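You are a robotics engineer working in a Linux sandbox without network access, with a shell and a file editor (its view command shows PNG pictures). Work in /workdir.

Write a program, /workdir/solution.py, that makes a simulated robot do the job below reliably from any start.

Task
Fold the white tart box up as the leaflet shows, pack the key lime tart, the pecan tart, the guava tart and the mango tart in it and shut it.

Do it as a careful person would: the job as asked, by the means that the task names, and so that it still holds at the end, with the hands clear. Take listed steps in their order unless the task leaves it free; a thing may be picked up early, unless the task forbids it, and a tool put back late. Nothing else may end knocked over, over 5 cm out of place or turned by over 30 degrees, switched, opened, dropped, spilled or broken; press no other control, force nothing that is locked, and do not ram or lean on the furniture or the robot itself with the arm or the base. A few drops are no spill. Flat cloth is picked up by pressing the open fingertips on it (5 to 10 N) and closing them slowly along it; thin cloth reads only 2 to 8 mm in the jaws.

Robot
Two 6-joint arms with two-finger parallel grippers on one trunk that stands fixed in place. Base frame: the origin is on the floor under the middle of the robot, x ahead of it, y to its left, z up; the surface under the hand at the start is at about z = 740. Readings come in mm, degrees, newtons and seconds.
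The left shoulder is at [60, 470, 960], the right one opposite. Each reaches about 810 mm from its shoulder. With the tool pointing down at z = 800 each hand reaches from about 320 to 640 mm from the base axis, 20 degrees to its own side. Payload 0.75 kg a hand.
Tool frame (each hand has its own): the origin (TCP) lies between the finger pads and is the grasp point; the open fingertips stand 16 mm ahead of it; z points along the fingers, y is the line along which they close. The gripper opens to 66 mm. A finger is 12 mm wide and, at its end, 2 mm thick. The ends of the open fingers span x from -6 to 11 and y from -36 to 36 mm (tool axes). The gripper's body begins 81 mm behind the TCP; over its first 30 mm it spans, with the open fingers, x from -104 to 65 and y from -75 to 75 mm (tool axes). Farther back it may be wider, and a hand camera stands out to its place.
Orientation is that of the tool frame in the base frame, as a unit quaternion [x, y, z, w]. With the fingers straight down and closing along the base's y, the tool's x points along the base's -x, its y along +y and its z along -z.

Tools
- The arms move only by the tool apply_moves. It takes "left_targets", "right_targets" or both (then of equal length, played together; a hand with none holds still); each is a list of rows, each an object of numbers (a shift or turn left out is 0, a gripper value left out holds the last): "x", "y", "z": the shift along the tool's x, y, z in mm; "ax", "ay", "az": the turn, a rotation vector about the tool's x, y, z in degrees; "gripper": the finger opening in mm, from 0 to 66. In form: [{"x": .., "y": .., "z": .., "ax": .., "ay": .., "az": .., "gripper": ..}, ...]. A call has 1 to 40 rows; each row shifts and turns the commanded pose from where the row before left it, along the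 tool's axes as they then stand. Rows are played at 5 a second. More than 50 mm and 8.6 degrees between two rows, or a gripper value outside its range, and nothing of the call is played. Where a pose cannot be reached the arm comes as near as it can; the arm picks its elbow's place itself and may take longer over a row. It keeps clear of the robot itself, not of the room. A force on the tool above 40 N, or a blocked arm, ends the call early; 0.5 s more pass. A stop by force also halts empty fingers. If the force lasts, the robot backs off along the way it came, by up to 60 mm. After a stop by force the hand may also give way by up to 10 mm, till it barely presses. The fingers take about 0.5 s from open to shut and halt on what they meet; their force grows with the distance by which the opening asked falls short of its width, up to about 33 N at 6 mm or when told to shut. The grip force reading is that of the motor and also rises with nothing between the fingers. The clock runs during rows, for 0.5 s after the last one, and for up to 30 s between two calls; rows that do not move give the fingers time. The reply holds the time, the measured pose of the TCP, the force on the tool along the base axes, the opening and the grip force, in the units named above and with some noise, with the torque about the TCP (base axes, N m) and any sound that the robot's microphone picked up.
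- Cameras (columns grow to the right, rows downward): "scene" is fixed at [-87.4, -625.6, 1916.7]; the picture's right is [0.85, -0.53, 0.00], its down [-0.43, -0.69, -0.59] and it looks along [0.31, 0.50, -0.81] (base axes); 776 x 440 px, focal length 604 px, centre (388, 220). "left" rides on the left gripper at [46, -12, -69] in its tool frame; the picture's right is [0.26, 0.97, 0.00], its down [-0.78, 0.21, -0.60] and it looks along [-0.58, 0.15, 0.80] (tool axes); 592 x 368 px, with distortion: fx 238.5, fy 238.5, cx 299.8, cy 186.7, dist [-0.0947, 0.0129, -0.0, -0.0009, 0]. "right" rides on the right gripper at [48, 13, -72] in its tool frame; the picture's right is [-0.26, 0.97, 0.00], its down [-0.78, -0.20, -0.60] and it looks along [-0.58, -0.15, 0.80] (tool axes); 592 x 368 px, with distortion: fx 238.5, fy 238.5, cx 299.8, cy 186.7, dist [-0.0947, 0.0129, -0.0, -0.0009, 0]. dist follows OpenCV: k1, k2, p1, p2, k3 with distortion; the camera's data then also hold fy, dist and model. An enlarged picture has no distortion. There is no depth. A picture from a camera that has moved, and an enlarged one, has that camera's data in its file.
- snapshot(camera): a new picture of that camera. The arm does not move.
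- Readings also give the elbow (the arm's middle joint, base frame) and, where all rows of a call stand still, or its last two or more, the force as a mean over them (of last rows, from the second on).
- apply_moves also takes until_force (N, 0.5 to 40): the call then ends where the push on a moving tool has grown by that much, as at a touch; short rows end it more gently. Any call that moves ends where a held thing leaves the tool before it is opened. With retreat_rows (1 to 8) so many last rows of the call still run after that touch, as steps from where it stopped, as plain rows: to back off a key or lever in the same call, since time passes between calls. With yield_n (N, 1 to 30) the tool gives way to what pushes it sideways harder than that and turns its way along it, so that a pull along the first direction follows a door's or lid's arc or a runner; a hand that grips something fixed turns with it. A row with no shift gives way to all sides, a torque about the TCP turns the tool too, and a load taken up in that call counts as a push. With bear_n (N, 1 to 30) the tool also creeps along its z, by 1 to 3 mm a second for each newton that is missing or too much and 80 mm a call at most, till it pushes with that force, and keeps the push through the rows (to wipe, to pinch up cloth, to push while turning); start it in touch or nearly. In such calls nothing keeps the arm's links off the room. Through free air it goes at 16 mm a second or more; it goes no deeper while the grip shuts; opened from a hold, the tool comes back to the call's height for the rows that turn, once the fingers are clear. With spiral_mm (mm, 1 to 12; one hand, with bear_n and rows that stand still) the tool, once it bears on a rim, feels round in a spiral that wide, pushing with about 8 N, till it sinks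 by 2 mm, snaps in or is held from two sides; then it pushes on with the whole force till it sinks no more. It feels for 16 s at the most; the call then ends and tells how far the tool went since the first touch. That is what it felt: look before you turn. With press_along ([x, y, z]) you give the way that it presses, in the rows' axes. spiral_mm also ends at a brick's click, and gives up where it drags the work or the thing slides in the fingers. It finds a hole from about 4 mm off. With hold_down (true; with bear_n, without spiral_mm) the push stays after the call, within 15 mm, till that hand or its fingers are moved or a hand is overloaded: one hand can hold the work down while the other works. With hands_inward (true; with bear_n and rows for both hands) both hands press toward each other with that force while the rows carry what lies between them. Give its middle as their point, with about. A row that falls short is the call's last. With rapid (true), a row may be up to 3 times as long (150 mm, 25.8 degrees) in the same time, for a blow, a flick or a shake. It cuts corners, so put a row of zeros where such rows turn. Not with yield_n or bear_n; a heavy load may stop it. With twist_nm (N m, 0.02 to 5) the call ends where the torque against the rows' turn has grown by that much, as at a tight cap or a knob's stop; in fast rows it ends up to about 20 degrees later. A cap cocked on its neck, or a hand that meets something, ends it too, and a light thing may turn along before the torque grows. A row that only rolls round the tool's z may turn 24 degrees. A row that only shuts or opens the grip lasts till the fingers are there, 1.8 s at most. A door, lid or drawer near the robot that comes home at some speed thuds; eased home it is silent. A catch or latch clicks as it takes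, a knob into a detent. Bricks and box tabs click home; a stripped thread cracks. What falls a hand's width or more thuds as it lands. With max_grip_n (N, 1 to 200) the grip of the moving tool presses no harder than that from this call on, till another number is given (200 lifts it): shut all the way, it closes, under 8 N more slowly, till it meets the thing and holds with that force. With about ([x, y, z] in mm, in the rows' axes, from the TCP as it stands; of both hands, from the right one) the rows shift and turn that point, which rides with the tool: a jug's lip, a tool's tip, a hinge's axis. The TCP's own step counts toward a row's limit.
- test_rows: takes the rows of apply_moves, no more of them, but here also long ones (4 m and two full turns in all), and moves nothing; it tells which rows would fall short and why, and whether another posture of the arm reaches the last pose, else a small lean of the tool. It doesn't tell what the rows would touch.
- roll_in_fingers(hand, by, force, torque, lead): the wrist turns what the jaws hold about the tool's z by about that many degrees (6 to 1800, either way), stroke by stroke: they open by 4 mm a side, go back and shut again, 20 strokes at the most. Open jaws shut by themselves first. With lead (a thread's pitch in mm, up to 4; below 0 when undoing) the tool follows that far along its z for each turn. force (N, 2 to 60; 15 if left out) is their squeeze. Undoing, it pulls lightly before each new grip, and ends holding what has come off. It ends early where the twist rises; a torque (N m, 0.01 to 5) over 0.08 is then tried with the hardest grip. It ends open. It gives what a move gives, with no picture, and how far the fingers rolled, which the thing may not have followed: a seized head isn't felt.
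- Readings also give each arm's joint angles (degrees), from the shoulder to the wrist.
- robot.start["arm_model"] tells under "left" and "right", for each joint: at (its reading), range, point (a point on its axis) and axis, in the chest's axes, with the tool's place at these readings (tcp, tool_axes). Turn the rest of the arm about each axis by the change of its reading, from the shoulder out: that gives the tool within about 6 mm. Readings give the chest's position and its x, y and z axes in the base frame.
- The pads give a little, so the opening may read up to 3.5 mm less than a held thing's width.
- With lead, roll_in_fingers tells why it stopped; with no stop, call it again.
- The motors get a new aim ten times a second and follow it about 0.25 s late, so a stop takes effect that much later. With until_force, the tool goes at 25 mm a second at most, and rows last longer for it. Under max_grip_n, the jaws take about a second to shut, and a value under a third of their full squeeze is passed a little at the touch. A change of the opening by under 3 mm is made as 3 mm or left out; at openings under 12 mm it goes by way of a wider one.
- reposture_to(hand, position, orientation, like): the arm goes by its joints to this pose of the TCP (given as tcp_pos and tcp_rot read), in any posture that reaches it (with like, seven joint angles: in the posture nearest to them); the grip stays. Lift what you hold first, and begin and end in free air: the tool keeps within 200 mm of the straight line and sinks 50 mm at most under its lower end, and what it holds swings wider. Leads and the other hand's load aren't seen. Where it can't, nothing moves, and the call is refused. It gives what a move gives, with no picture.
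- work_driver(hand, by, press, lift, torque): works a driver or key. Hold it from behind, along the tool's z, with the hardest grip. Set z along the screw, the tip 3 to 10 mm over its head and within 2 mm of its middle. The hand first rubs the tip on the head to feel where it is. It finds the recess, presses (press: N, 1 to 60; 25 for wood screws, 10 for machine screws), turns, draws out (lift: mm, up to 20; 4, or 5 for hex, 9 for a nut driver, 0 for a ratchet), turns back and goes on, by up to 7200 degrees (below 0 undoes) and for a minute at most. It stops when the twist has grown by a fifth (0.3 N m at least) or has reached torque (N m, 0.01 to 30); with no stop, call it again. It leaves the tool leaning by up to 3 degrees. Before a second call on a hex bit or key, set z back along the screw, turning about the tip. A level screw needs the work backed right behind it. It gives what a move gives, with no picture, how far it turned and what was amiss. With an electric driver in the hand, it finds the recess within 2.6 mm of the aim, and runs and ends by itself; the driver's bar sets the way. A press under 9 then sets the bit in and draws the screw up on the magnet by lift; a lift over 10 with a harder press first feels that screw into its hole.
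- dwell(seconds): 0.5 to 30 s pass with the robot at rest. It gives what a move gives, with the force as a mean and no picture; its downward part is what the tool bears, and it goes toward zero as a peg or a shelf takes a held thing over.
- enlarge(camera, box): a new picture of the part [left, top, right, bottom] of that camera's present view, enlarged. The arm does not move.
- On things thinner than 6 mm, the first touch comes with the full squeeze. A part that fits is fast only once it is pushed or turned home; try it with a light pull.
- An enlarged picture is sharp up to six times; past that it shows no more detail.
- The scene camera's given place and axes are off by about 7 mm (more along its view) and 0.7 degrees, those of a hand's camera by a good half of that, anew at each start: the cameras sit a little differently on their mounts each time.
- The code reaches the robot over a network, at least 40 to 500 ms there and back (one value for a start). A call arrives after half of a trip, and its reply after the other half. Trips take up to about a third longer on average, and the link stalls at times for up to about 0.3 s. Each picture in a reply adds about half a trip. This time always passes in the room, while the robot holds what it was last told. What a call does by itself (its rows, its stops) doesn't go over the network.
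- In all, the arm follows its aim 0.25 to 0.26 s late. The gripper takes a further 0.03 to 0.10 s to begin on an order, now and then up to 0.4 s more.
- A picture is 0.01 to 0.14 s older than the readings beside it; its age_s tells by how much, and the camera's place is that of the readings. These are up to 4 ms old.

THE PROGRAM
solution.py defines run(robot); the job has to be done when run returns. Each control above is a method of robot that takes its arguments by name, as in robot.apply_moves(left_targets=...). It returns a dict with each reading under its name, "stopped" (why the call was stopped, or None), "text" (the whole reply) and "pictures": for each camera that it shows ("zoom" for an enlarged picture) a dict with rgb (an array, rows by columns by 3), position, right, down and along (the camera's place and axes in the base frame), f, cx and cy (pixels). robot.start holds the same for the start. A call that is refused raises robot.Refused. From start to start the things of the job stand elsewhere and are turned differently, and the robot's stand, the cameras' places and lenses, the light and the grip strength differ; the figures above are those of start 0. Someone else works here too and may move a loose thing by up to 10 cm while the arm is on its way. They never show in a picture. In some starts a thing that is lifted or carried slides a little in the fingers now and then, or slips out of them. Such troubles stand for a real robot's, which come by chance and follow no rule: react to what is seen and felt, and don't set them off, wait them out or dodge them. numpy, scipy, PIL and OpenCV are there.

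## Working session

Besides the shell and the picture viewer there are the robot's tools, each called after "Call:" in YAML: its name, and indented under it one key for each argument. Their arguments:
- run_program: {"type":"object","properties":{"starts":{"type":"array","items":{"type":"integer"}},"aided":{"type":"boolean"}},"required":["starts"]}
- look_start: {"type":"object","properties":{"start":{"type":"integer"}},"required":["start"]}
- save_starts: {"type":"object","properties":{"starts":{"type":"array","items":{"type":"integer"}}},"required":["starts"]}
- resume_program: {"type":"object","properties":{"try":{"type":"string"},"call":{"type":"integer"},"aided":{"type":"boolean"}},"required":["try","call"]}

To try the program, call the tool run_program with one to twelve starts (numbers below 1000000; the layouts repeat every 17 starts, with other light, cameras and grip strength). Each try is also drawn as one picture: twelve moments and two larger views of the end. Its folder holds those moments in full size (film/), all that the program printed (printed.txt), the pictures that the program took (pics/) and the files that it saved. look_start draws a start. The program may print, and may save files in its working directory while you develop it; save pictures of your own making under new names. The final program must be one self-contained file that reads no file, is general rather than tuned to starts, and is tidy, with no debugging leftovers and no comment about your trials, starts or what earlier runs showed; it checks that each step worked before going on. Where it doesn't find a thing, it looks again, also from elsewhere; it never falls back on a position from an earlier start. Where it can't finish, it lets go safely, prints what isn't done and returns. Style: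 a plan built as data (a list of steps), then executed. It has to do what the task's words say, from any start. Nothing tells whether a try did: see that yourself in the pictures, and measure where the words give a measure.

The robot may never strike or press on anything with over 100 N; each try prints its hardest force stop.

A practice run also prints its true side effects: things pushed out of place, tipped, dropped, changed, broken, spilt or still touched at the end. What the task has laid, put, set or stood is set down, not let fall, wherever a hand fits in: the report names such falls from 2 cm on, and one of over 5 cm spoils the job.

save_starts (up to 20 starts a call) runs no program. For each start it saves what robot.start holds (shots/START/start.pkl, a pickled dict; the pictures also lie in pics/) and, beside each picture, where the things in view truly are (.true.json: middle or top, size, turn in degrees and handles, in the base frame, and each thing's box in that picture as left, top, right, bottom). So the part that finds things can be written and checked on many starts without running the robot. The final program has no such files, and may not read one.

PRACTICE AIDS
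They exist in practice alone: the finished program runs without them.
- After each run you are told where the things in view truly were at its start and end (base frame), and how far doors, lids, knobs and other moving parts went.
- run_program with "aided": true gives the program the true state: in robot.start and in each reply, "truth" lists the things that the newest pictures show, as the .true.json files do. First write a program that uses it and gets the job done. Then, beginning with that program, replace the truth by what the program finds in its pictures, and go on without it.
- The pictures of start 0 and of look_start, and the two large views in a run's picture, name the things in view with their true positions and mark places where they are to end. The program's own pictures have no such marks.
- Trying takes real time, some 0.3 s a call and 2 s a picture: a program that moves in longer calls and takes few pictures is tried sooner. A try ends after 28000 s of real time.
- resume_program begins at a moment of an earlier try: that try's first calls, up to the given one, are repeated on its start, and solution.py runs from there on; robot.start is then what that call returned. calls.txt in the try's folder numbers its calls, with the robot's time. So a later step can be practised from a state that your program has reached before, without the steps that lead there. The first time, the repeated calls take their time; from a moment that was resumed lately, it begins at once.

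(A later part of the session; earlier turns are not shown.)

```bash
cd /workdir; cat src/c_scripts.py
```

```text
# ---------------------------------------------------------------- scripts, in the box's axes (z from the table)

Travel = namedtuple('Travel', 'side aim')  # through free air, round everything
Look = namedtuple('Look', 'side')  # is the box still where it was?
Move = namedtuple('Move', 'aims options')
Grip = namedtuple('Grip', 'side width rows squeeze', defaults=(4, None))
Wait = namedtuple('Wait', 'seconds')

MIDDLE = (3, 0, 0)  # of the shut fingertips, in the tool's axes


def move(side, aims, **options):
    return Move({side: aims}, options)


def both(left, right, **options):
    return Move({'left': left, 'right': right}, options)


def touch(point, R, where=MIDDLE, grip=None, push=(0, 0, 0)):
    """The aim that puts a place on the fingertips at a point."""
    return Aim(np.array(point, float) - R @ where, R, grip, np.array(push, float))


def carried(aim, R, origin):
    return Aim(R @ aim.tip + origin, R @ aim.R, aim.grip, R @ aim.push)


def aims_of(script):
    """Each (side, aim) of a script, with the opening that the fingers then have."""
    widths, out = dict.fromkeys(SIDES, 66), []
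    for part in script:
        if isinstance(part, Grip):
            widths[part.side] = part.width
        for side, aims in ({part.side: [part.aim]} if isinstance(part, Travel) else getattr(part, 'aims', {})).items():
            for aim in aims:
                widths[side] = widths[side] if aim.grip is None else aim.grip
                out.append((side, aim._replace(grip=widths[side])))
    return out


def hold(side, point, R, force, width=0, above=65, where=None):
    """Fingertips that keep the card from sliding: the script that sets them down and the one that lifts them."""
    if where is None:
        where = min([(-3, 0, 0), (9, 0, 0)], key=lambda corner: (R @ corner)[2]) if width else MIDDLE

    def at(height, push=0):
        return touch(point + height * Z, R, where, width, -push * Z)
    down = [Travel(side, at(above)), Look(side), move(side, [at(11)], free=True), move(side, [at(0), at(0, force)], step=5)]
    return down, [move(side, [at(0), at(above)], free=True)]


def one_finger(out, sideways, finger, along):
    """Aims for one open fingertip at a flat edge: so far out, so high, and rolled, yawed and leaning like a scoop."""
    corners = np.array([(-3, 33 * finger, 0), (9, 33 * finger, 0.)])

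    def aim(far, high, roll, yaw, scoop, push=(0, 0)):
        R = rot(np.cross(sideways, out), yaw) @ rot(np.cross(Z, out), scoop) @ rot(np.cross(Z, sideways), roll) @ frame(-Z, finger * out)
        c = corners @ R.T
        tip = out * (far - (c @ out).min()) + sideways * (along - (c @ sideways).mean()) + Z * (high - c[:, 2].min())
        return Aim(tip, R, 66, out * push[0] + Z * push[1])
    return aim


def get_under(side, finger, edge):
    """Presses a fingertip against a flat edge and rocks it, so that the edge climbs on to it."""
    return [Travel(side, finger(edge + 10, 70, -2, 10, 5)), Look(side),
            move(side, [finger(edge + 10, 10, -2, 10, 5)], free=True),
            move(side, [finger(edge + 8, 0, -2, 10, 5), finger(edge + 8, 0, -2, 10, 5, (0, -3))]
                 + [finger(edge, 0, -2, 10, 5, (-force, -3)) for force in (0, 4, 8, 11)], step=3),
            move(side, [finger(edge, 0, 25, 10, 5, (-11, -3))]
                 + [finger(edge - 0.5, 0, 25, yaw, scoop, (-11, -3)) for yaw, scoop in ((2, 8), (-3, 12), (-6, 16))], spin=3)]


def raise_side(box, s):
    """The right hand holds the base; the left gets under a side and bends it well past upright, for it springs back."""
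    ahead = 1 if abs(wrap(box['yaw'])) < 90 else -1
    far = s * ahead > 0
    finger = one_finger(s * X, s * Y, s * ahead, 45 if far else -45)
    down, up = hold('right', np.array([-20 * s, -30 * ahead, CARD]), leaning(0, 35 * ahead, -ahead * X), 20, 66, 75)

    def arc(angle, force=4):
        along, across, steep = np.array(cs(angle)), np.array(cs(angle - 90)), np.array(cs(74))
        overlap = np.interp(angle, (10, 40, 74), (6, 7, 13))
        x, z = (91.4, 1.5) + 1.5 * across + 52.8 * along - overlap * (steep if angle < 74 else along)
        roll = 25 if far else np.interp(angle, (40, 110), (25, -15))
        return finger(x, max(z, 0), roll, -6, 16, -force * (across if angle > 74 else np.array(cs(-16))))
    return down + get_under('left', finger, 144.2) + [
        move('left', [arc(10, 8), arc(15, 7), arc(20, 6), arc(30, 5)], step=3),
        move('left', [arc(angle) for angle in range(40, 141, 10)] + [arc(150, 6), arc(160, 12)], step=6), Wait(5),
        move('left', [arc(angle, 1) for angle in (140, 130, 120, 110)]
             + [finger(x, z, 25 if far else -5, -6, 16) for x, z in ((100, 42), (112, 50), (115, 80))], step=8)] + up


def fold_ear(box, s, end):
    """The left hand pinches an ear and twists it well past square."""
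    c, n = cs(np.clip(box['side', s], 80, 90))
    up, inward, hinge = np.array([s * c, 0, n]), np.array([-s * n, 0, c]), np.array([s * 91.4, 76.4 if end > 0 else -80, 1.5])
    lean = 12 if (s, end) == (1, -1) else 0
    first = box['ear', s, end] + 10

    def aim(angle, height=33, grip=None):
        along = end * Y * cs(angle)[0] + inward * cs(angle)[1]
        R = frame(along * cs(lean)[1] - up * cs(lean)[0], np.cross(s * along, up))
        return Aim(hinge + up * height + along * (43 - 3 * s), R, grip)
    down, lift = hold('right', np.array([60 if (s, end) == (-1, -1) else -35, -175, CARD]), leaning(0, 35, Y), 10, above=40)
    return down + [Travel('left', aim(first, 85, 56)), Look('left'), move('left', [aim(first)], free=True),
                   Grip('left', 0, squeeze=15), move('left', [aim(a) for a in np.linspace(first, 153, 28)], spin=7), Wait(4),
                   move('left', [aim(a) for a in np.linspace(153, 90, 11)], spin=7), Grip('left', 20, 3),
                   move('left', [aim(90, 85)], free=True)] + lift


def upright(y, z, lean, width, finger=0, push=(0, 0)):
    """An aim in the box's middle plane, closing along it; finger 1 is the one nearer the lid."""
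    return touch((0, y, z), leaning(0, lean, Y), (3, finger * width / 2, 0), width, (0, *push))


def pin_base():
    return hold('left', np.array([0, 25, CARD + 1]), leaning(0, -28, Y), 22, above=80)


def raise_front(box):
    """The right hand gets under the end of the front and stands it up."""
    finger, (down, up) = one_finger(-Y, X, -1, 0), pin_base()

    def arc(angle):
        c, n = cs(angle)
        return finger(83.2 + 80 * c + 2 * n, 80 * n, 0, 0, 42)
    return down + get_under('right', finger, 192.7) + [
        move('right', [finger(191, 0, 25, -6, 28, (-4, -2)), finger(188, 0, 20, -6, 40, (-2, -1))], spin=3),
        move('right', [finger(178, 1, 10, 0, 42), finger(168, 8, 0, 0, 42)], step=4),
        move('right', [arc(angle) for angle in range(15, 96, 10)], step=8), Wait(2),
        move('right', [arc(angle) for angle in (85, 70, 55, 45)] + [finger(200, 60, 0, 0, 42), finger(200, 80, 0, 0, 42)], step=12)] + up


LATCH_PULL = 70


def roll_front(box):
    """One finger rolls the inner wall over the other, which backs the front wall; then both squeeze them together."""
    down, up = pin_base()

    def arc(angle):
        c, n = cs(angle)
        return upright(-83.2 - 88 * c - 2 * n, 88 * n, 42, 66, 1)

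    def over(angle):
        c, n = cs(angle)
        y, z = -83.2 + 6.9 * min(angle / 110, 1) + 36 * n - 2 * c, 54.5 + 36 * c + 2 * n
        lean = np.interp(angle, (0, 45, 90, 120, 150), (42, 35, 30, 20, 12))
        width = min(66, (y - np.interp(angle, (45, 90), (-105, -86))) / cs(lean)[0])
        return upright(y, z, lean, width, 1, (4 * max(c, 0.5), -3 * n))
    tuck = [upright(y - pull * LATCH_PULL, z, lean, width, 1, (0, -3)) for y, z, lean, width, pull in
            ((-53, 21, 10, 33, 0), (-56, 16, 6, 30, 1 / 3), (-57, 13, 0, 30, 2 / 3), (-57, 12, -10, 35, 1))]
    squeeze = Aim(tuck[-1].tip - 8 * Y, tuck[-1].R, 0, -7 * Z)
    return down + [Travel('right', upright(-178, 78, 42, 66, 1)), Look('right'), move('right', [upright(-165, 62, 42, 66, 1)], free=True),
                   move('right', [arc(angle) for angle in (50, 60, 70, 80)] + [over(0)], step=8),
                   move('right', [over(angle) for angle in (15, 30, 45, 60, 75, 90, 100, 110, 120, 130, 140)], step=5, spin=3),
                   move('left', [up[0].aims['left'][0], touch((0, 30, 25), leaning(0, -28, Y)), touch((0, 70, 115), leaning(0, -28, Y))]),
                   move('right', tuck + [tuck[-1]._replace(push=-7 * Z)], step=8, spin=3, squeeze=200),
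                   move('right', [squeeze] * 8), move('right', [Aim(squeeze.tip, squeeze.R, 40)] * 4),
                   move('right', [Aim(squeeze.tip + 75 * Z, squeeze.R)], free=True)]


def click_tabs(box):
    """A light pinch slides down the double wall and takes the tabs into their slots."""
    return [Travel('right', upright(-79.5, 85, 0, 36)), Look('right'), move('right', [upright(-79.5, 34, 0, 36)], free=True),
            Grip('right', 0, 6, 10),
            move('right', [upright(-79.5, z, 0, 0, 0, (0, -force)) for z, force in ((34, 8), (34, 8), (24, 12), (14, 12))], step=3),
            move('right', [upright(-79.5, 14, 0, 0)] * 2 + [upright(-79.5, 14, 0, 30)] * 3 + [upright(-79.5, 85, 0, 30)], free=True)]


def press_rim(y, forces):
    """Both fingertips press on the top of the front wall."""
    def at(z, force=0):
        return touch((0, y, z), leaning(0, 0, -X), grip=66, push=-force * Z)
    return [Travel('right', at(105)), Look('right'), move('right', [at(80)], free=True), move('right', [at(57)], step=4),
            move('right', [at(57, force) for force in forces for _ in range(2)]), Wait(2),
            move('right', [at(57), at(90)], step=8, free=True)]


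def raise_back(box):
    """The right hand tips the box by its front wall; the left gets under the lid and pushes it up past upright."""
    pivot, pinch = np.array([0, -84.7, 0]), upright(-80, 32, 0, 0)

    def tipped(tilt, force):
        Q = rot(X, tilt)
        return Aim(pivot + Q @ (pinch.tip - pivot), Q @ pinch.R, None, -force * Z)

    def arc(angle, radius, lean, tilt=0):
        c, n = cs(angle)
        point = np.array([0, 79.8 + radius * c + 4 * n, 1.5 + radius * n - 4 * c])
        return touch(pivot + rot(X, tilt) @ (point - pivot), leaning(0, -lean, Y), grip=0)
    shares, ready = np.linspace(0, 1, 16)[1:], arc(-9, 290, 80, 30)
    return [Travel('left', ready), Travel('right', upright(-80, 85, 0, 40)), Look('right'),
            move('right', [upright(-80, 32, 0, 40)], free=True), Grip('right', 0, 5, 200),
            move('right', [tipped(0, 8), tipped(0, 3)] + [tipped(tilt, 3) for tilt in (10, 20, 30)], spin=3),
            move('left', [arc(-9, 265, 80, 30), arc(-7, 182, 80, 30)], free=True),
            both([arc(40 * k - 5, 182 + 6 * k, 80 - 5 * k, 30 * (1 - k)) for k in shares],
                 [tipped(30 * (1 - k), 3 + 7 * k) for k in shares], step=40, spin=8),
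            move('left', [arc(*v) for v in ((50, 189, 70), (65, 190, 65), (80, 191, 60), (90, 192, 55), (103, 192, 50))], step=10), Wait(4),
            move('left', [arc(*v) for v in ((80, 191, 60), (65, 195, 65), (50, 200, 70), (40, 210, 70), (36, 280, 70))], step=15),
            move('right', [pinch]), Grip('right', 40), move('right', [upright(-80, 85, 0, 40)], free=True)]


def chain(angles, lengths, out=0):
    """Along back wall, lid and flap at these crease angles: the point that lies out from the last, and that one's slope."""
    point, slope = np.array([79.8, 1.5]), 0
    for angle, length in zip(angles, lengths):
        slope += angle
        point = point + length * np.array(cs(slope))
    return np.r_[0, point + out * np.array(cs(slope - 90))], slope


def lid_axes(box, ahead=0):
    """The middle of the lid's hinge, the way along the lid and the way its inside faces."""
    hinge, slope = chain((box['back'] + ahead, box['lid']), (53.1, 0))
    return hinge, np.r_[0, cs(slope)], np.r_[0, cs(slope + 90)]


def hold_floor(y):
    return hold('right', np.array([0, y, CARD]), leaning(0, 20, -X), 20, 66, 80)


def twist_wing(box, s):
    """The left hand pinches a wing from the lid's end and twists it in."""
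    (hinge, along, inside), (down, up), first = lid_axes(box), hold_floor(25), box['wing', s]

    def aim(angle, far=114, grip=None):
        out = s * X * cs(angle)[0] + inside * cs(angle)[1]
        return touch(hinge + 86.8 * s * X + far * along + 30 * out, frame(-along, np.cross(out, along)), grip=grip)
    return down + [Travel('left', aim(first, 185, 60)), Look('left'), move('left', [aim(first)], free=True), Grip('left', 0, 4, 200),
                   move('left', [aim(a) for a in np.linspace(first, 100, 18)], spin=7), Wait(2),
                   move('left', [aim(a) for a in np.linspace(100, 65, 8)], spin=7), Grip('left', 24, 3),
                   move('left', [aim(65, 215)], free=True)] + up


def crease_wing(box, s, last=13):
    """With one finger outside the lid and one outside the wing, squeezes the wing almost flat on the lid."""
    (hinge, along, inside), (down, up) = lid_axes(box, 8), hold_floor(25)

    def aim(width, angle, inset=27, far=113, back=0, push=0):
        c, n = cs(angle)
        across, inward = s * X * c + inside * n, inside * c - s * X * n
        R = frame(inward * cs(20)[1] - along * cs(20)[0], np.cross(s * inward, along))
        point = hinge + (86.8 - inset) * s * X - 1.5 * inside + far * along + across * width / 2 - back * inward
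        return touch(point, R, (9 if s > 0 else -3, 0, 0), width, -push * s * X)
    return down + [Travel('left', aim(66, 27, far=215, back=70)), Look('left'), move('left', [aim(66, 27, back=70)], free=True),
                   move('left', [aim(66, 27), aim(48, 27), aim(48, 27)], step=10, squeeze=200),
                   move('left', [aim(44, 38, push=2), aim(36, 50, push=4), aim(29, 62, push=4), aim(26, 78, 31, push=4)], spin=4, step=4),
                   Grip('left', last, 25), Grip('left', 60),
                   move('left', [aim(66, 60, 20), aim(66, 60, 20, 215)], spin=7, free=True)] + up


def bend_flap(box):
    """The left hand pinches the flap and bends it only just past square: what springs back later holds the lid shut."""
    back, first, (down, up) = box['back'], box['flap'], hold_floor(0)

    def aim(wall, angle, far=27, grip=None):
        point, slope = chain((wall, box['lid'], angle), (53.1, 153.1, far))
        return touch(point, frame(np.r_[0, cs(slope + 180)], np.r_[0, cs(slope - 90)]), grip=grip)
    bend = [aim(back + (30 - back) * k, first + (98 - first) * k) for k in np.linspace(0, 1, 16)]
    ease = [aim(30 + (back - 30) * k, 98 - 43 * k) for k in np.linspace(0, 1, 8)]
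    return down + [Travel('left', aim(back, first, 90, 66)), Look('left'), move('left', bend[:1], free=True), Grip('left', 0, 4, 200),
                   move('left', bend, spin=7), Wait(2), move('left', ease, spin=7), Grip('left', 50),
                   move('left', [aim(back, 55, 90)], free=True)] + up


def shut_lid(box):
    """The left hand swings the lid over and then backs the box; the right bends the flap in and guides it down."""
    down = hold('right', np.array([0, -79, 56]), leaning(0, 50, Y), 15, above=40, where=(3, -2, 0))[0]
    back, lid, rim = box['back'], box['lid'], down[-1].aims['right'][0]

    def behind(wall, angle, far, lean):
        return touch(chain((wall, angle), (53.1, far), 4)[0], leaning(0, -lean, Y), grip=0)

    def backstop(y, z, force=0):
        return touch((0, y, z), leaning(0, -45, Y), grip=0, push=-force * Y)

    def on_flap(ajar, angle, width, lean, out=2, force=0):
        point = chain((89, 91 - ajar, angle), (53.1, 153.1, 26), out)[0]
        return touch(point, leaning(0, lean, Y), (3, -width / 2, 0), width, force * Y)

    def on_lid(ajar, width, lean, out=2):
        return touch(chain((89, 91 - ajar), (53.1, 128), out)[0], leaning(0, lean, Y), (3, width / 2, 0), width)
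    swing = [behind(*v) for v in ((back, lid + 3, 85, 75), (max(back, 60), max(lid, 12), 87, 70), (max(back, 75), max(lid, 14), 88, 65),
                                  (90, max(lid, 18), 90, 55), (90, max(lid, 30), 92, 50), (90, max(lid, 42), 94, 45),
                                  (90, max(lid, 54), 95, 42), (90, 65, 96, 40))]
    guide = ((23, 80, 41, 27), (23, 92, 38, 29), (23, 103, 35, 31), (21, 110, 35, 32), (17, 110, 35, 34), (13, 107, 35, 35))
    return down + [
        Travel('left', behind(back - 12, lid, 240, 75)), move('left', [behind(back - 12, lid, 85, 75)], free=True),
        move('left', swing, step=10), Wait(3),
        move('right', [rim, Aim(np.array([0, -82, 62]), rim.R), Aim(np.array([0, -140, 75]), rim.R),
                       Aim(np.array([0, -140, 135]), leaning(0, 35, Y), 50), on_flap(25, 57, 50, 25, 22)], free=True),
        move('right', [on_flap(25, 57, 50, 25), on_flap(23, 66, 45, 25)], step=4),
        move('left', [Aim(swing[-1].tip + 25 * Z, swing[-1].R), backstop(115, 100), backstop(100, 42)], free=True),
        move('left', [backstop(85, 42)], step=5),
        both([backstop(85, 42, 3)], [on_flap(*v, force=4) for v in guide], step=4),
        both([backstop(85, 42)], [on_lid(12, 45, 22), on_lid(11, 60, 8), on_lid(10, 66, 0)], step=5),
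        move('right', [on_lid(0, 66, 0)], step=4), Wait(4),
        both([backstop(130, 70)], [on_lid(0, 66, 0, 70)], step=8, free=True)]


def grasp_side(box, s, closing):
    """The left hand's pinch on a standing side, near the card's centre of weight: (above it, on it)."""
    angle = np.clip(box['side', s] + 2, 80, 90)
    up = np.array([s * cs(angle)[0], 0, cs(angle)[1]])
    R = frame(-up, closing * X)
    return [Aim(np.array([s * 91.4, 30, 1.5]) + up * height, R, grip) for height, grip in ((90, 50), (32, None))]


def push_box(far):
    """Both fingertips push the shut box along, low on its front wall."""
    def at(y, z):
        return touch((0, y, z), leaning(0, 30, -X), grip=66)
    return [Travel('right', at(-108, 75)), Look('right'), move('right', [at(-102, 20)], free=True),
            move('right', [at(far - 88, 20), at(far - 105, 22)], step=8), move('right', [at(far - 125, 80)], free=True)]
```

```bash
cd /workdir; cat src/d_work.py
```

```text
# ---------------------------------------------------------------- where a script fits

TOP = solid(np.eye(3), (0, 0, 0), ((170, -500, TABLE - 30), (800, 800, TABLE)))
TRUNK = solid(np.eye(3), (0, 0, 0), ((-130, -130, 600), (130, 130, 833)))
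POSE = ('x', 'y', 'yaw')
AMPLE, ENOUGH = 22., 9.


def posed(values, state=None):
    return {**(state or {}), **dict(zip(POSE, values))}


def pose_of(state):
    return np.array([state[name] for name in POSE], float)


class Room:
    """The room that the arms and the card have during a script, depending on where the box lies."""

    def __init__(self, job, script, nearest=295):
        self.job, self.aims, self.nearest = job, aims_of(script), nearest
        self.hands = np.concatenate([hand_solid(side, aim.tip, aim.R, aim.grip).points() for side, aim in self.aims])
        self.card = np.concatenate([s.points() for s in BOX.solids(posed((0, 0, 0), job.box))]) - TABLE * Z

    def margins(self, pose):
        R, origin = placed(posed(pose))
        near, reach, turning = dict.fromkeys(SIDES, UNWOUND), dict.fromkeys(SIDES, AMPLE), AMPLE
        for side, aim in self.aims:
            arm, aim = self.job.arms[side], carried(aim, R, origin)
            reach[side] = min(reach[side], arm.spare_reach(aim))
            if arm.spare_reach(aim) > -5:
                near[side] = arm.solve(aim, near[side])
                turning = min(turning, 2 * spare_turn(near[side]) - 6)
        hands, card = self.hands @ R.T + origin, self.card @ R.T + origin
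        others = leaflet_solids(self.job.leaflet) + tin_solids(self.job.tin)
        return np.array([*reach.values(), turning, pose[0] - self.nearest, PLATE.distance(hands), TRUNK.distance(card)]
                        + [s.distance(points) for s in others for points in (hands, card)])

    def least(self, pose):
        return self.margins(pose).min()

    def best(self, usual, turning=True, ample=AMPLE):
        """The pose near a usual one that has ample room, or else the most; found by ever finer steps."""
        @functools.lru_cache(maxsize=None)
        def cost(change):
            return (np.maximum(ample - self.margins(usual + np.array(change) / (1, 1, 3)), 0) ** 3).sum() + 0.04 * np.dot(change, change)
        ways, change = np.array(list(itertools.product((0, -1, 1), (0, -1, 1), (0, -1, 1) if turning else (0,)))), (0, 0, 0)
        for step in (32, 16, 8, 4, 2):
            last = None
            while change != last and cost(change) > 0:
                last, change = change, min(map(tuple, change + ways * step), key=cost)
        return usual + np.array(change) / (1, 1, 3)


# ---------------------------------------------------------------- working at the table

def gaze(arm, eye, target, azimuth):
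    """The aim that puts a hand's camera at a place and has a target in the open part of its picture."""
    R = frame(target - eye, np.r_[cs(azimuth), 0]) @ rot(Y, 16)
    return Aim(eye - R @ (arm.mount[0] - TIP * Z), R, 66)


def rest(side):
    return Aim(np.array([330, 380 if side == 'left' else -380, 1040.]), leaning(0, 0, Y))


# Where each camera looks from, and at what, from the middle of the box.
ON_BASE = {'right': ((0, -190, 230), (0, -20, 10)), 'left': ((0, 110, 270), (0, 40, 0))}
ON_LID = {'right': ((0, -160, 250), (0, 60, 60)), 'left': ((0, 190, 400), (0, 150, 100))}
SCANS = {'side': range(0, 141, 4), 'ear': range(-60, 141, 5), 'front': range(0, 111, 4), 'rim': range(0, 121, 15),
         'inner': range(0, 121, 6), 'back': range(0, 111, 4), 'lid': range(0, 111, 4), 'wing': range(0, 151, 5), 'flap': range(0, 121, 5)}


def scan_of(crease):
    return SCANS[crease if isinstance(crease, str) else crease[0]]


class Job(Rig):
    """What is known of the things on the table, and the means to move among them and to move them."""

    def __init__(self, robot):
        super().__init__(robot)
        self.box = self.leaflet = self.tin = self.tin_home = self.held = self.troubled = None
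        self.sightings, self.wary = [], True

    def obstacles(self, side):
        known = ((self.box, BOX.solids), (self.leaflet, leaflet_solids), (self.tin, tin_solids))
        return [TOP, PLATE] + self.other(side).solids() + [s for state, solids in known if state for s in solids(state)]

    def travel(self, side, aim, **options):
        """Goes to an aim by the joints, as directly as the things round it allow."""
        arm, things = self.arms[side], self.obstacles(side)
        ends, width = (arm.q, arm.joints(aim)), arm.width if aim.grip is None else aim.grip
        rooms = [(arm.tip(q)[0], gap(arm.solids(q, width), things)) for q in ends]

        def lifted(q, level):
            tip, R = arm.tip(q)
            higher = Aim(np.r_[tip[:2], max(tip[2], level)], R)
            return arm.solve(higher, q) if arm.spare_reach(higher) > 0 else q

        def through(corners):
            path = []
            for a, b in zip(corners, corners[1:]):
                count = int(np.ceil(max(np.abs(b - a).max() / 6.5, np.linalg.norm(arm.tip(b)[0] - arm.tip(a)[0]) / 36) - 1e-6))
                path += [a + (b - a) * k / count for k in range(1, count + 1)]
            return path or [corners[-1]]

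        def lack(path):
            return max(max(min(25, *(room + 0.3 * np.linalg.norm(arm.tip(q)[0] - tip) for tip, room in rooms))
                           - gap(arm.solids(q, width), things), 3 - spare_turn(q)) for q in path)
        aside = arm.joints(rest(side))
        detours = [[]] + [[np.r_[aside[:5], q[5]] for q in ends]]
        tried = []
        for detour, level in itertools.product(detours, (0, 850, 910, 980, 1060)):
            path = through([ends[0], lifted(ends[0], level), *detour, lifted(ends[1], level), ends[1]])
            tried.append((lack(path), path))
            if tried[-1][0] < 4:
                break
        worst, path = min(tried, key=lambda option: option[0])
        if worst > 15:
            raise Unreachable(f'no free way for the {side} hand')
        self.go({side: [Aim(*arm.tip(q), aim.grip) for q in path]}, 45, 8, free=True, **{'squeeze': 200, **options})

    def retire(self, side):
        if np.linalg.norm(self.arms[side].tip()[0] - rest(side).tip) > 10:
            self.travel(side, rest(side))

    def vantage(self, side, eye, target):
        """Takes a camera to a place, or as near to it as the arm goes with ease."""
        arm, things = self.arms[side], self.obstacles(side)
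        for share in (0, 0.12, 0.25, 0.45, 0.7):
            place = eye + (rest(side).tip + 60 * Z - eye) * share
            poses = arm.easy_poses([gaze(arm, place, target, azimuth) for azimuth in range(0, 360, 30)])
            for q in sorted(poses, key=lambda q: np.abs(q - arm.q).max() + 0.3 * abs(q[5])):
                if gap(arm.solids(q, 66), things) > 28:
                    return self.travel(side, Aim(*arm.tip(q), 66))
        self.retire(side)

    def view_from(self, side, eye, target):
        self.vantage(side, np.array(eye, float), np.array(target, float))
        return self.view(side)

    def fit_box(self, views, spread, creases):
        """Fits the box near its last known state; if the given creases aren't as thought, tries all their angles."""
        def fitted(state):
            doubts = {name: 3 for name in BOX.names[1:] if state[name] or name in creases}
            return refine(BOX, views, state, {'x': 5, 'y': 5, 'yaw': 2, **doubts})
        state = self.box
        if spread > 50:
            state = search(BOX, views, state, (spread, spread), 10, range(-36, 37, 4))
        fit = fitted(search(BOX, views, state, (min(spread, 50),) * 2, 4, range(-8, 9, 2)))
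        if not all(shown(fit, crease) for crease in creases):
            state = fit.state
            for crease in creases:
                state = search_creases(views, state, {crease: scan_of(crease)})
            fit = max(fit, fitted(state), key=lambda option: option.count * option.share)
        return fit

    def look(self, creases=()):
        """Measures the box with both cameras, from other places too if need be."""
        eyes = ON_LID if 20 < self.box['back'] < 70 else ON_BASE
        for swing, higher in ((0, 0), (35, 50), (-35, 100)):
            origin = placed(self.box)[1]
            for side, (eye, target) in eyes.items():
                self.vantage(side, origin + rot(Z, swing) @ eye + higher * Z, origin + target)
            views = [self.view(side, leaflet_solids(self.leaflet)) for side in eyes]
            for spread in (44, 150):
                fit = self.fit_box(views, spread, creases)
                if fit.share > 0.6 and fit.count > 60 and all(shown(fit, crease) for crease in creases):
                    self.box = fit.state
                    return fit
        raise Trouble('the box cannot be made out')

    def glance(self, side):
        fit = refine(BOX, [self.view(side)], self.box, {'x': 6, 'y': 6, 'yaw': 2})
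        looked_for = sum(len(m.found) for m in fit.matches)
        if looked_for > 25 and (fit.share < 0.35 or np.linalg.norm(spot(fit.state) - spot(self.box)) > 8):
            raise Moved('the box seems to have moved')

    def play(self, script):
        R, origin = placed(self.box)
        aims = [(side, carried(aim, R, origin)) for side, aim in aims_of(script)]
        for side, arm in self.arms.items():
            others = [hand_solid(s, aim.tip, aim.R, aim.grip) for s, aim in aims if s != side]
            if len(others) == len(aims) or others and gap(arm.solids(), others[::3]) < 45:
                self.retire(side)
        for part in script:
            if isinstance(part, Travel):
                self.travel(part.side, carried(part.aim, R, origin))
            elif isinstance(part, Move):
                self.go({side: [carried(aim, R, origin) for aim in some] for side, some in part.aims.items()}, **part.options)
            elif isinstance(part, Grip):
                self.stay(part.side, part.rows, part.width, squeeze=part.squeeze)
            elif isinstance(part, Wait):
                self.call('dwell', seconds=part.seconds)
            elif self.wary:
                self.glance(part.side)

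    def let_go(self):
        """Sets down a tart in hand, opens the fingers a little and draws both hands back along them."""
        if self.held:
            self.go({'right': self.held}, step=12)
            self.held = None
        for side, arm in self.arms.items():
            tip, R = arm.tip()
            if gap(arm.solids()[:1], self.obstacles(side)) < 20:
                self.stay(side, 3, min(arm.width + 16, 66), squeeze=200)
                back = [Aim(tip - far * R[:, 2], R) for far in (20, 45, 70)]
                self.go({side: [Aim(tip, R)] + [aim for aim in back if arm.spare_reach(aim) > 0]}, step=12)

    def position(self, build, usual):
        """Has the box lie where a script fits, near its usual place if it must be moved."""
        for _ in range(7):
            room, standing = Room(self, build(self.box)), [s for s in (1, -1) if self.box['side', s] > 70]
            here = pose_of(self.box)
            if room.least(here) > ENOUGH:
                return
            goal = room.best(np.r_[usual[:2], usual[2] if standing else here[2]], bool(standing))
            if room.least(here) > room.least(goal) - 4:
                return
            if standing:
                self.carry(goal, standing)
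            else:
                self.drag(goal[:2])
            self.look()
        raise Trouble('the box cannot be put where there is room')

    def drag(self, goal):
        """Slides the flat blank some way toward a place, under the left fingertips."""
        R, origin = placed(self.box)
        shift = goal - spot(self.box)
        far, way = min(np.linalg.norm(shift), 110), np.r_[unit(shift), 0] @ R

        def script(point, closing):
            down, up = hold('left', point, leaning(0, 0, closing), 8, 66)
            pressed = down[-1].aims['left'][-1]
            end = pressed._replace(tip=pressed.tip + far * way)
            return down + [move('left', [end._replace(push=end.push + 4 * way)], step=8), move('left', [Aim(end.tip, end.R)]),
                           move('left', [Aim(end.tip + 60 * Z, end.R)], free=True)]
        options = [script(np.array([x, y, CARD]), closing) for x in (0, -45, 45) for y in (35, 170, -40) for closing in (Y, -Y, X, -X)]
        self.play(max(options, key=lambda option: Room(self, option, 0).margins(pose_of(self.box))[[0, 2, 4, 6]].min()))

    def route(self, room, goal):
        """Poses that lead the box to a goal, each shifted to where there is room: (the least room, the poses)."""
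        here = pose_of(self.box)
        count = int(max(np.linalg.norm(goal[:2] - here[:2]) / 50, abs(goal[2] - here[2]) / 10)) + 1
        poses, aside = [], np.zeros(3)
        for k in range(1, count):
            direct = here + (goal - here) * k / count
            poses.append(room.best(direct + 0.7 * aside, False, 15))
            aside = poses[-1] - direct
        return min(map(room.least, [here, *poses, goal])), poses + [goal]

    def carry(self, goal, standing):
        """The left hand pinches a standing side and slides the box to a goal."""
        options, turned = [], wrap(goal[2] - self.box['yaw'])
        for s, closing, more in itertools.product(standing, (1, -1), (turned, turned - np.sign(turned) * 360)):
            above, on = grasp_side(self.box, s, closing)
            room = Room(self, [move('left', [above, on])], 220)
            start = self.arms['left'].easy_poses([carried(on, *placed(self.box))])
            if start and abs(more) < 230 and abs(start[0][5] + more) < 200:
                least, poses = self.route(room, np.r_[goal[:2], self.box['yaw'] + more])
                aims = [carried(on, *placed(posed(pose))) for pose in poses]
                if self.follows('left', start[0], aims):
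                    options.append((min(least, 15) - 0.01 * abs(start[0][5]), above, on, aims))
        if not options:
            raise Unreachable('no hold to carry the box by')
        _, above, on, aims = max(options, key=lambda option: option[0])
        self.play([Travel('left', above), Look('left'), move('left', [on], free=True), Grip('left', 0, 4, 200)])
        self.go({'left': aims}, step=12, spin=3, carrying=True)
        self.box = posed(goal, self.box)
        self.stay('left', 3, 36)
        self.go({'left': [carried(above._replace(grip=None), *placed(self.box))]}, free=True)

    def follows(self, side, q, aims):
        try:
            for aim in aims:
                q = self.arms[side].joints(aim, q)
        except Unreachable:
            return False
        return True


def shown(fit, crease):
    count, share = support(fit, BOX.beyond(crease))
    return count >= 6 and share > 0.55
```

```bash
cd /workdir; cat src/e_plan.py
```

```text
# ---------------------------------------------------------------- finding things and calibrating

MIDDLE_OF_TABLE = {'x': 400., 'y': 200., 'yaw': 0.}


def first_sight(job, thing, around, spread, turns, target):
    """Looks for a thing in the scene picture, then through the hand cameras."""
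    for camera, eye in (('scene', None), ('left', (330, 250, 1160)), ('right', (330, -100, 1140)), ('left', (330, 60, 1140))):
        view = job.view(camera) if eye is None else job.view_from(camera, eye, target)
        state = search(thing, [view], around, spread, 12, turns)
        fit = refine(thing, [view], state, {'x': 10, 'y': 10, 'yaw': 4}, (3, 0.5) if eye is None else (8, 3), (12, 8, 5, 3, 2))
        if fit.share > 0.55 and fit.count > 50:
            return fit.state
    raise Trouble('not to be seen')


def find_leaflet(job):
    job.leaflet = first_sight(job, LEAFLET, {**MIDDLE_OF_TABLE, 'x': 620.}, (180, 360), range(-45, 46, 3), (650, 200, 860))


def find_blank(job):
    flat = dict.fromkeys(BOX.names[1:], 0.)
    job.box = first_sight(job, BOX, {**MIDDLE_OF_TABLE, **flat}, (190, 330), range(0, 360, 4), (400, 200, TABLE))


def varied_poses(job, side, count):
    """Poses that show a camera the blank, as unlike each other and the earlier ones as they can be."""
    arm, things, (R, origin) = job.arms[side], job.obstacles(side), placed(job.box)
    aims = [gaze(arm, target + far * np.r_[np.multiply(cs(bearing), cs(tilt)[1]), cs(tilt)[0]], target, azimuth)
            for target in origin + np.outer((-40, 70, 170), R[:, 1]) for far, tilt in ((190, 12), (200, 35), (260, 25), (250, 50), (380, 50))
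            for bearing in range(0, 360, 45) for azimuth in range(0, 360, 45)]
    poses = np.array([q for q in arm.easy_poses(aims) if abs(q[3]) < 100 and abs(q[5]) < 150])
    near = np.array([np.linalg.norm(arm.camera(q)[0] - origin - 70 * R[:, 1]) for q in poses])
    taken = [m.view.q for _, matches in job.sightings for m in matches if m.view.side == side]
    chosen = []
    while len(chosen) < count and len(poses):
        unlike = [np.linalg.norm((poses - q) * (2, 2, 2, 1, 1, 0.5), axis=1) for q in taken + chosen]
        k = np.argmax(np.min(unlike, 0) / near ** 1.5 if unlike else -np.linalg.norm(poses - UNWOUND, axis=1))
        if gap(arm.solids(poses[k], 66), things) > (40 if taken else 55):
            chosen.append(poses[k])
        poses, near = np.delete(poses, k, 0), np.delete(near, k)
    return sorted(chosen, key=lambda q: q[5])


def calibrate_arms(job, count):
    """Each camera sees the flat blank from several poses; the arms' errors are then what makes all views agree."""
    before, (state, matches) = {side: arm.errors for side, arm in job.arms.items()}, (dict(job.box), [])
    for side, arm in job.arms.items():
        job.retire(job.other(side).side)
        for q in varied_poses(job, side, count):
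            job.travel(side, Aim(*arm.tip(q), 66))
            view = job.view(side, leaflet_solids(job.leaflet))
            rough = search(BOX, [view], state, (140, 140), 10, range(-20, 21, 4))
            fit = refine(BOX, [view], rough, {'x': 10, 'y': 10, 'yaw': 4}, (8, 3), (14, 9, 5, 3, 2))
            if fit.share > 0.6 and fit.count > 50:
                matches += fit.matches
                miss = calibrate(job.arms, job.sightings + [(state, matches)])
                job.box = dict(state)
    if any(sum(m.view.side == side for m in matches) < count / 2 for side in SIDES) or miss > 1.2:
        for side, errors in before.items():
            job.arms[side].errors = errors
        find_blank(job)
        raise Trouble('the views of the blank disagree')
    job.sightings.append((state, matches))


def measure_leaflet(job):
    R, origin = placed(job.leaflet)
    views = [job.view_from('left', (300, origin[1] + y, 1000), origin + R @ (40, y, 80)) for y in (-90, 90)]
    fit = refine(LEAFLET, views, search(LEAFLET, views, job.leaflet, (60, 60), 5, range(-8, 9, 2)), {'x': 8, 'y': 8, 'yaw': 3})
    if fit.share < 0.4:
        find_leaflet(job)
        raise Trouble('the leaflet is not where it seemed to be')
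    job.leaflet = fit.state


def over_tin(job):
    """Views of the tin from above: where it was last seen, then all over the right of the table."""
    job.retire('left')
    places = [(job.tin['x'], job.tin['y'], 230, 130)] if job.tin else []
    for x, y, high, spread in places + [(420, -200, 340, 260), (420, -40, 300, 240), (420, -380, 300, 240)]:
        yield job.view_from('right', (x - 30, y - 50, TABLE + high), (x, y, TABLE)), {'x': x, 'y': y}, (spread, spread)


def find_tin(job):
    for view, around, spread in itertools.chain(over_tin(job), over_tin(job)):
        yaw = job.tin['yaw'] if job.tin else 0
        state = search(TIN, [view], {**around, 'yaw': yaw}, spread, 6, range(-45, 45, 3))
        fit = refine(TIN, [view], state, {'x': 6, 'y': 6, 'yaw': 3})
        if fit.share > 0.6 and fit.count > 35:
            job.tin = {**fit.state, 'yaw': yaw + wrap(fit.state['yaw'] - yaw, 90)}
            job.tin_home = job.tin_home or job.tin
            return
    raise Trouble('the tin is not to be seen')


# ---------------------------------------------------------------- the tin and the tarts

TIN_LINE = -105.  # the front of the blank and the hand that lifts it need the table up to here


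def slide_tin(job, goal):
    """The right hand pinches the tin's rim, between two tarts, and slides it to a goal."""
    arm = job.arms['right']
    for _ in range(3):
        R, origin = placed(job.tin)
        out = min((X, Y, -X, -Y), key=lambda v: (R @ v + placed(goal)[0] @ v)[1])
        closing = max((out, -out), key=lambda v: (R @ v)[1])

        def at(state, height, push=0):
            return carried(touch(84 * out + height * Z, leaning(0, 0, closing), grip=26, push=-push * Z), *placed(state))
        job.travel('right', at(job.tin, 75))
        fit = refine(TIN, [job.view('right')], job.tin, {'x': 6, 'y': 6, 'yaw': 3})
        if fit.share > 0.5 and np.linalg.norm(spot(fit.state) - spot(job.tin)) < 6:
            job.settle('right', at(fit.state, 28))
            job.go({'right': [at(fit.state, 4), at(fit.state, 4, 1.5)]}, step=6)
            job.stay('right', 6, 0, squeeze=25)
            way = [posed(pose) for pose in np.linspace(pose_of(fit.state), pose_of(goal), 8)]
            job.go({'right': [at(state, 4)._replace(grip=0) for state in way]}, step=10, spin=3, carrying=True)
            job.tin = dict(goal)
            job.stay('right', 3, 22)
            job.go({'right': [at(goal, 70)]}, free=True)
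        find_tin(job)
        if np.linalg.norm(spot(job.tin) - spot(goal)) < 14 and abs(job.tin['yaw'] - goal['yaw']) < 10:
            return
    raise Trouble('the tin did not follow')


def clear_tin(job):
    find_tin(job)
    if tin_solids(job.tin)[0].points()[:, 1].max() > TIN_LINE + 10:
        slide_tin(job, {'x': job.tin['x'], 'y': TIN_LINE - 95, 'yaw': job.tin['yaw'] - wrap(job.tin['yaw'], 90)})


def return_tin(job):
    """Slides the tin back to where it stood, if it was moved, after pushing the box out of its way."""
    find_tin(job)
    home = job.tin_home
    if np.linalg.norm(spot(job.tin) - spot(home)) < 20 and abs(job.tin['yaw'] - home['yaw']) < 15:
        return
    for _ in range(3):
        R = placed(job.box)[0]
        far = next(far for far in range(0, 400, 10) if gap(BOX.solids(posed(spot(job.box) + far * R[:2, 1], job.box)), tin_solids(home)) > 12)
        if not far:
            return slide_tin(job, home)
        job.play(push_box(far + 5))
        job.box = posed(spot(job.box) + (far + 5) * R[:2, 1], job.box)
        job.look()
    raise Trouble('the box is in the way')


def find_tart(job, name):
    for view, around, spread in over_tin(job):
        for tart in find_tarts(view, around, spread):
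            if tart['flavour'] == name:
                return tart
    raise Trouble(f'the {name} tart is not to be seen')


def tart_grip(point, height, grip=None):
    """In the box's axes: the hold on a tart whose foot is at a height over a point."""
    return touch(np.add(point, (0, 0, height + 17)), leaning(0, 14, -X), (2, 0, -10), grip)


def lay_tart(place):
    """The way of a tart over the front wall and down to its place."""
    point = np.r_[place, CARD]
    before = np.array([place[0], -125, CARD])
    return [tart_grip(before, 30), tart_grip(before, 66), tart_grip(point, 66), tart_grip(point, 28), tart_grip(point, 0)]


def packing(box):
    return [move('right', [aim._replace(grip=58) for _, place in TARTS for aim in lay_tart(place)])]


def pack(job, name, place):
    job.position(packing, PACKING)
    tart, (R, origin) = find_tart(job, name), placed(job.box)

    def at(height, grip=None):
        return carried(tart_grip((0, 0, 4), height, grip), R, placed(tart)[1])
    for _ in range(3):
        job.travel('right', at(70, 66))
        near = [t for t in find_tarts(job.view('right'), tart, (24, 24)) if t['flavour'] == name]
        if near:
            tart = near[0]
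            break
        tart = find_tart(job, name)
    job.settle('right', at(26))
    job.settle('right', at(0), step=10)
    job.stay('right', 6, 0, squeeze=3.5)
    if not 36 < job.arms['right'].width < 52:
        raise Trouble(f'no hold on the {name} tart')
    way = [carried(aim, R, origin) for aim in lay_tart(place)]
    job.held = [at(35), at(0)]
    job.go({'right': [at(35), *way[:2]]}, step=20, free=True, carrying=True)
    job.held = [way[1], way[0], *job.held]
    if job.wary:
        job.glance('right')
    job.go({'right': way[2:3]}, step=20, free=True, carrying=True)
    job.held = way[3:]
    job.settle('right', way[3], carrying=True)
    job.go({'right': way[4:]}, step=8)
    job.held = None
    job.stay('right', 4, 58)
    job.go({'right': [Aim(way[4].tip - 85 * way[4].R[:, 2], way[4].R)]}, step=15)


def packed(job, name, place):
    R, origin = placed(job.box)
    goal = origin + R @ np.r_[place, 0]
    for eye in ((0, -45, 230), (-place[0], -70, 260)):
        view = job.view_from('right', origin + R @ eye, goal)
        if any(tart['flavour'] == name for tart in find_tarts(view, posed(goal[:2]), (12, 12))):
            return True
    return False


# ---------------------------------------------------------------- the plan

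Step = namedtuple('Step', 'name act check', defaults=(None,))

# Places of the box (x, y, yaw) where both arms work with ease.
FAR_SIDE, NEAR_SIDE, EARS, FRONT, PACKING = (342, 127, 0), (402, 95, -3), (372, 138, -3), (345, 125, -2), (348, 18, -8)
TARTS = [('key lime', (-34, 30)), ('pecan', (34, 30)), ('guava', (-34, -30)), ('mango', (34, -30))]


def fold(name, build, usual, wanted, also=None):
    """A step that plays a script. wanted: for some creases, the least, the likely and the greatest angle afterwards."""
    def act(job):
        job.position(build, usual)
        job.play(build(job.box))
        job.box.update({crease: likely for crease, (_, likely, _) in wanted.items()})
        job.box.update(also(job.box) if also else {})

    def check(job):
        job.look(wanted)
        return all(least <= job.box[crease] <= most for crease, (least, _, most) in wanted.items())
    return Step(name, act, check)


def turn_round(job):
    if abs(wrap(job.box['yaw'])) > 90:
        job.carry(np.array(FAR_SIDE, float), [s for s in (1, -1) if job.box['side', s] > 70])


def right_way_round(job):
    if abs(wrap(job.box['yaw'])) > 90 or job.troubled:
        job.look()
    return abs(wrap(job.box['yaw'])) < 90


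def side_step(s, usual):
    ears = {('ear', s, end): (-70, -35, 30) for end in (1, -1)}
    return fold('raise a side', lambda box: raise_side(box, s), usual, {('side', s): (78, 90, 104), **ears})


def latch_pull(box):
    return posed(spot(box) - LATCH_PULL * placed(box)[0][:2, 1])


SURVEY = [Step('find the leaflet', find_leaflet),
          Step('find the blank', find_blank),
          Step('calibrate the arms', lambda job: calibrate_arms(job, 5)),
          Step('measure the leaflet', measure_leaflet),
          Step('move the tin out of the way', clear_tin)]


def plan(far):
    """far: the side of the blank that lies away from the robot. If that is its left, the blank has to be turned round."""
    square = (80, 90, 100)
    return [
        Step('put the blank within reach', lambda job: job.position(lambda box: raise_side(box, far), FAR_SIDE)),
        Step('calibrate the arms there', lambda job: calibrate_arms(job, 5)),
        side_step(far, FAR_SIDE),
        Step('turn the lid to the left', turn_round, right_way_round),
        side_step(-far, NEAR_SIDE if far > 0 else FAR_SIDE),
        *[fold('fold an ear in', functools.partial(fold_ear, s=s, end=end), EARS, {('ear', s, end): (78, 88, 108)})
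          for s in (-1, 1) for end in (1, -1)],
        fold('raise the front wall', raise_front, FRONT, {'front': (35, 50, 80)}),
        fold('roll the inner wall over', roll_front, FRONT, {'front': (75, 90, 100), 'rim': (60, 90, 120), 'inner': (60, 90, 120)}, latch_pull),
        fold('click the tabs in', click_tabs, PACKING, {'front': square}),
        fold('press the front wall home', lambda box: press_rim(-78, (8, 14, 18)), PACKING, {'front': square}),
        fold('raise the back wall', raise_back, PACKING, {'back': (30, 41, 70), 'lid': (-5, 8, 30)}),
        *[fold('fold a wing in', functools.partial(twist_wing, s=s), PACKING, {('wing', s): (42, 54, 110)}) for s in (1, -1)],
        *[fold('crease a wing', functools.partial(crease_wing, s=s), PACKING, {('wing', s): (86, 94, 125)}) for s in (1, -1)],
        fold('fold the flap in', bend_flap, PACKING, {'flap': (42, 54, 80)}),
        *[Step(f'pack the {name} tart', functools.partial(pack, name=name, place=place), functools.partial(packed, name=name, place=place))
          for name, place in TARTS],
        fold('shut the lid', shut_lid, PACKING, {'back': square, 'lid': square}, lambda box: {'flap': 90}),
        Step('put the tin back', return_tin),
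        Step('take the hands away', lambda job: [job.retire(side) for side in SIDES])]


def attempt(job, step):
    """Does a step once and says whether it worked."""
    job.troubled = None
    try:
        step.act(job)
    except Trouble as trouble:
        print(f'{step.name}: {trouble}')
        job.troubled = trouble
        job.let_go()
        if isinstance(trouble, Moved):
            before = spot(job.box)
            job.look()
            job.wary = np.linalg.norm(spot(job.box) - before) > 6
            return False
    return step.check(job) if step.check else not job.troubled


def execute(job, steps):
    for k, step in enumerate(steps):
        job.wary = True
        for _ in range(4):
            try:
                if attempt(job, step):
                    break
            except Trouble as trouble:
                print(f'{step.name}: {trouble}')
        else:
            print('Not done:', '; '.join(step.name for step in steps[k:]))
            return False
    return True


def run(robot):
    job = Job(robot)
    if execute(job, SURVEY) and execute(job, plan(1 if abs(wrap(job.box['yaw'])) < 90 else -1)):
        print('The box is folded, packed and shut.')
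```

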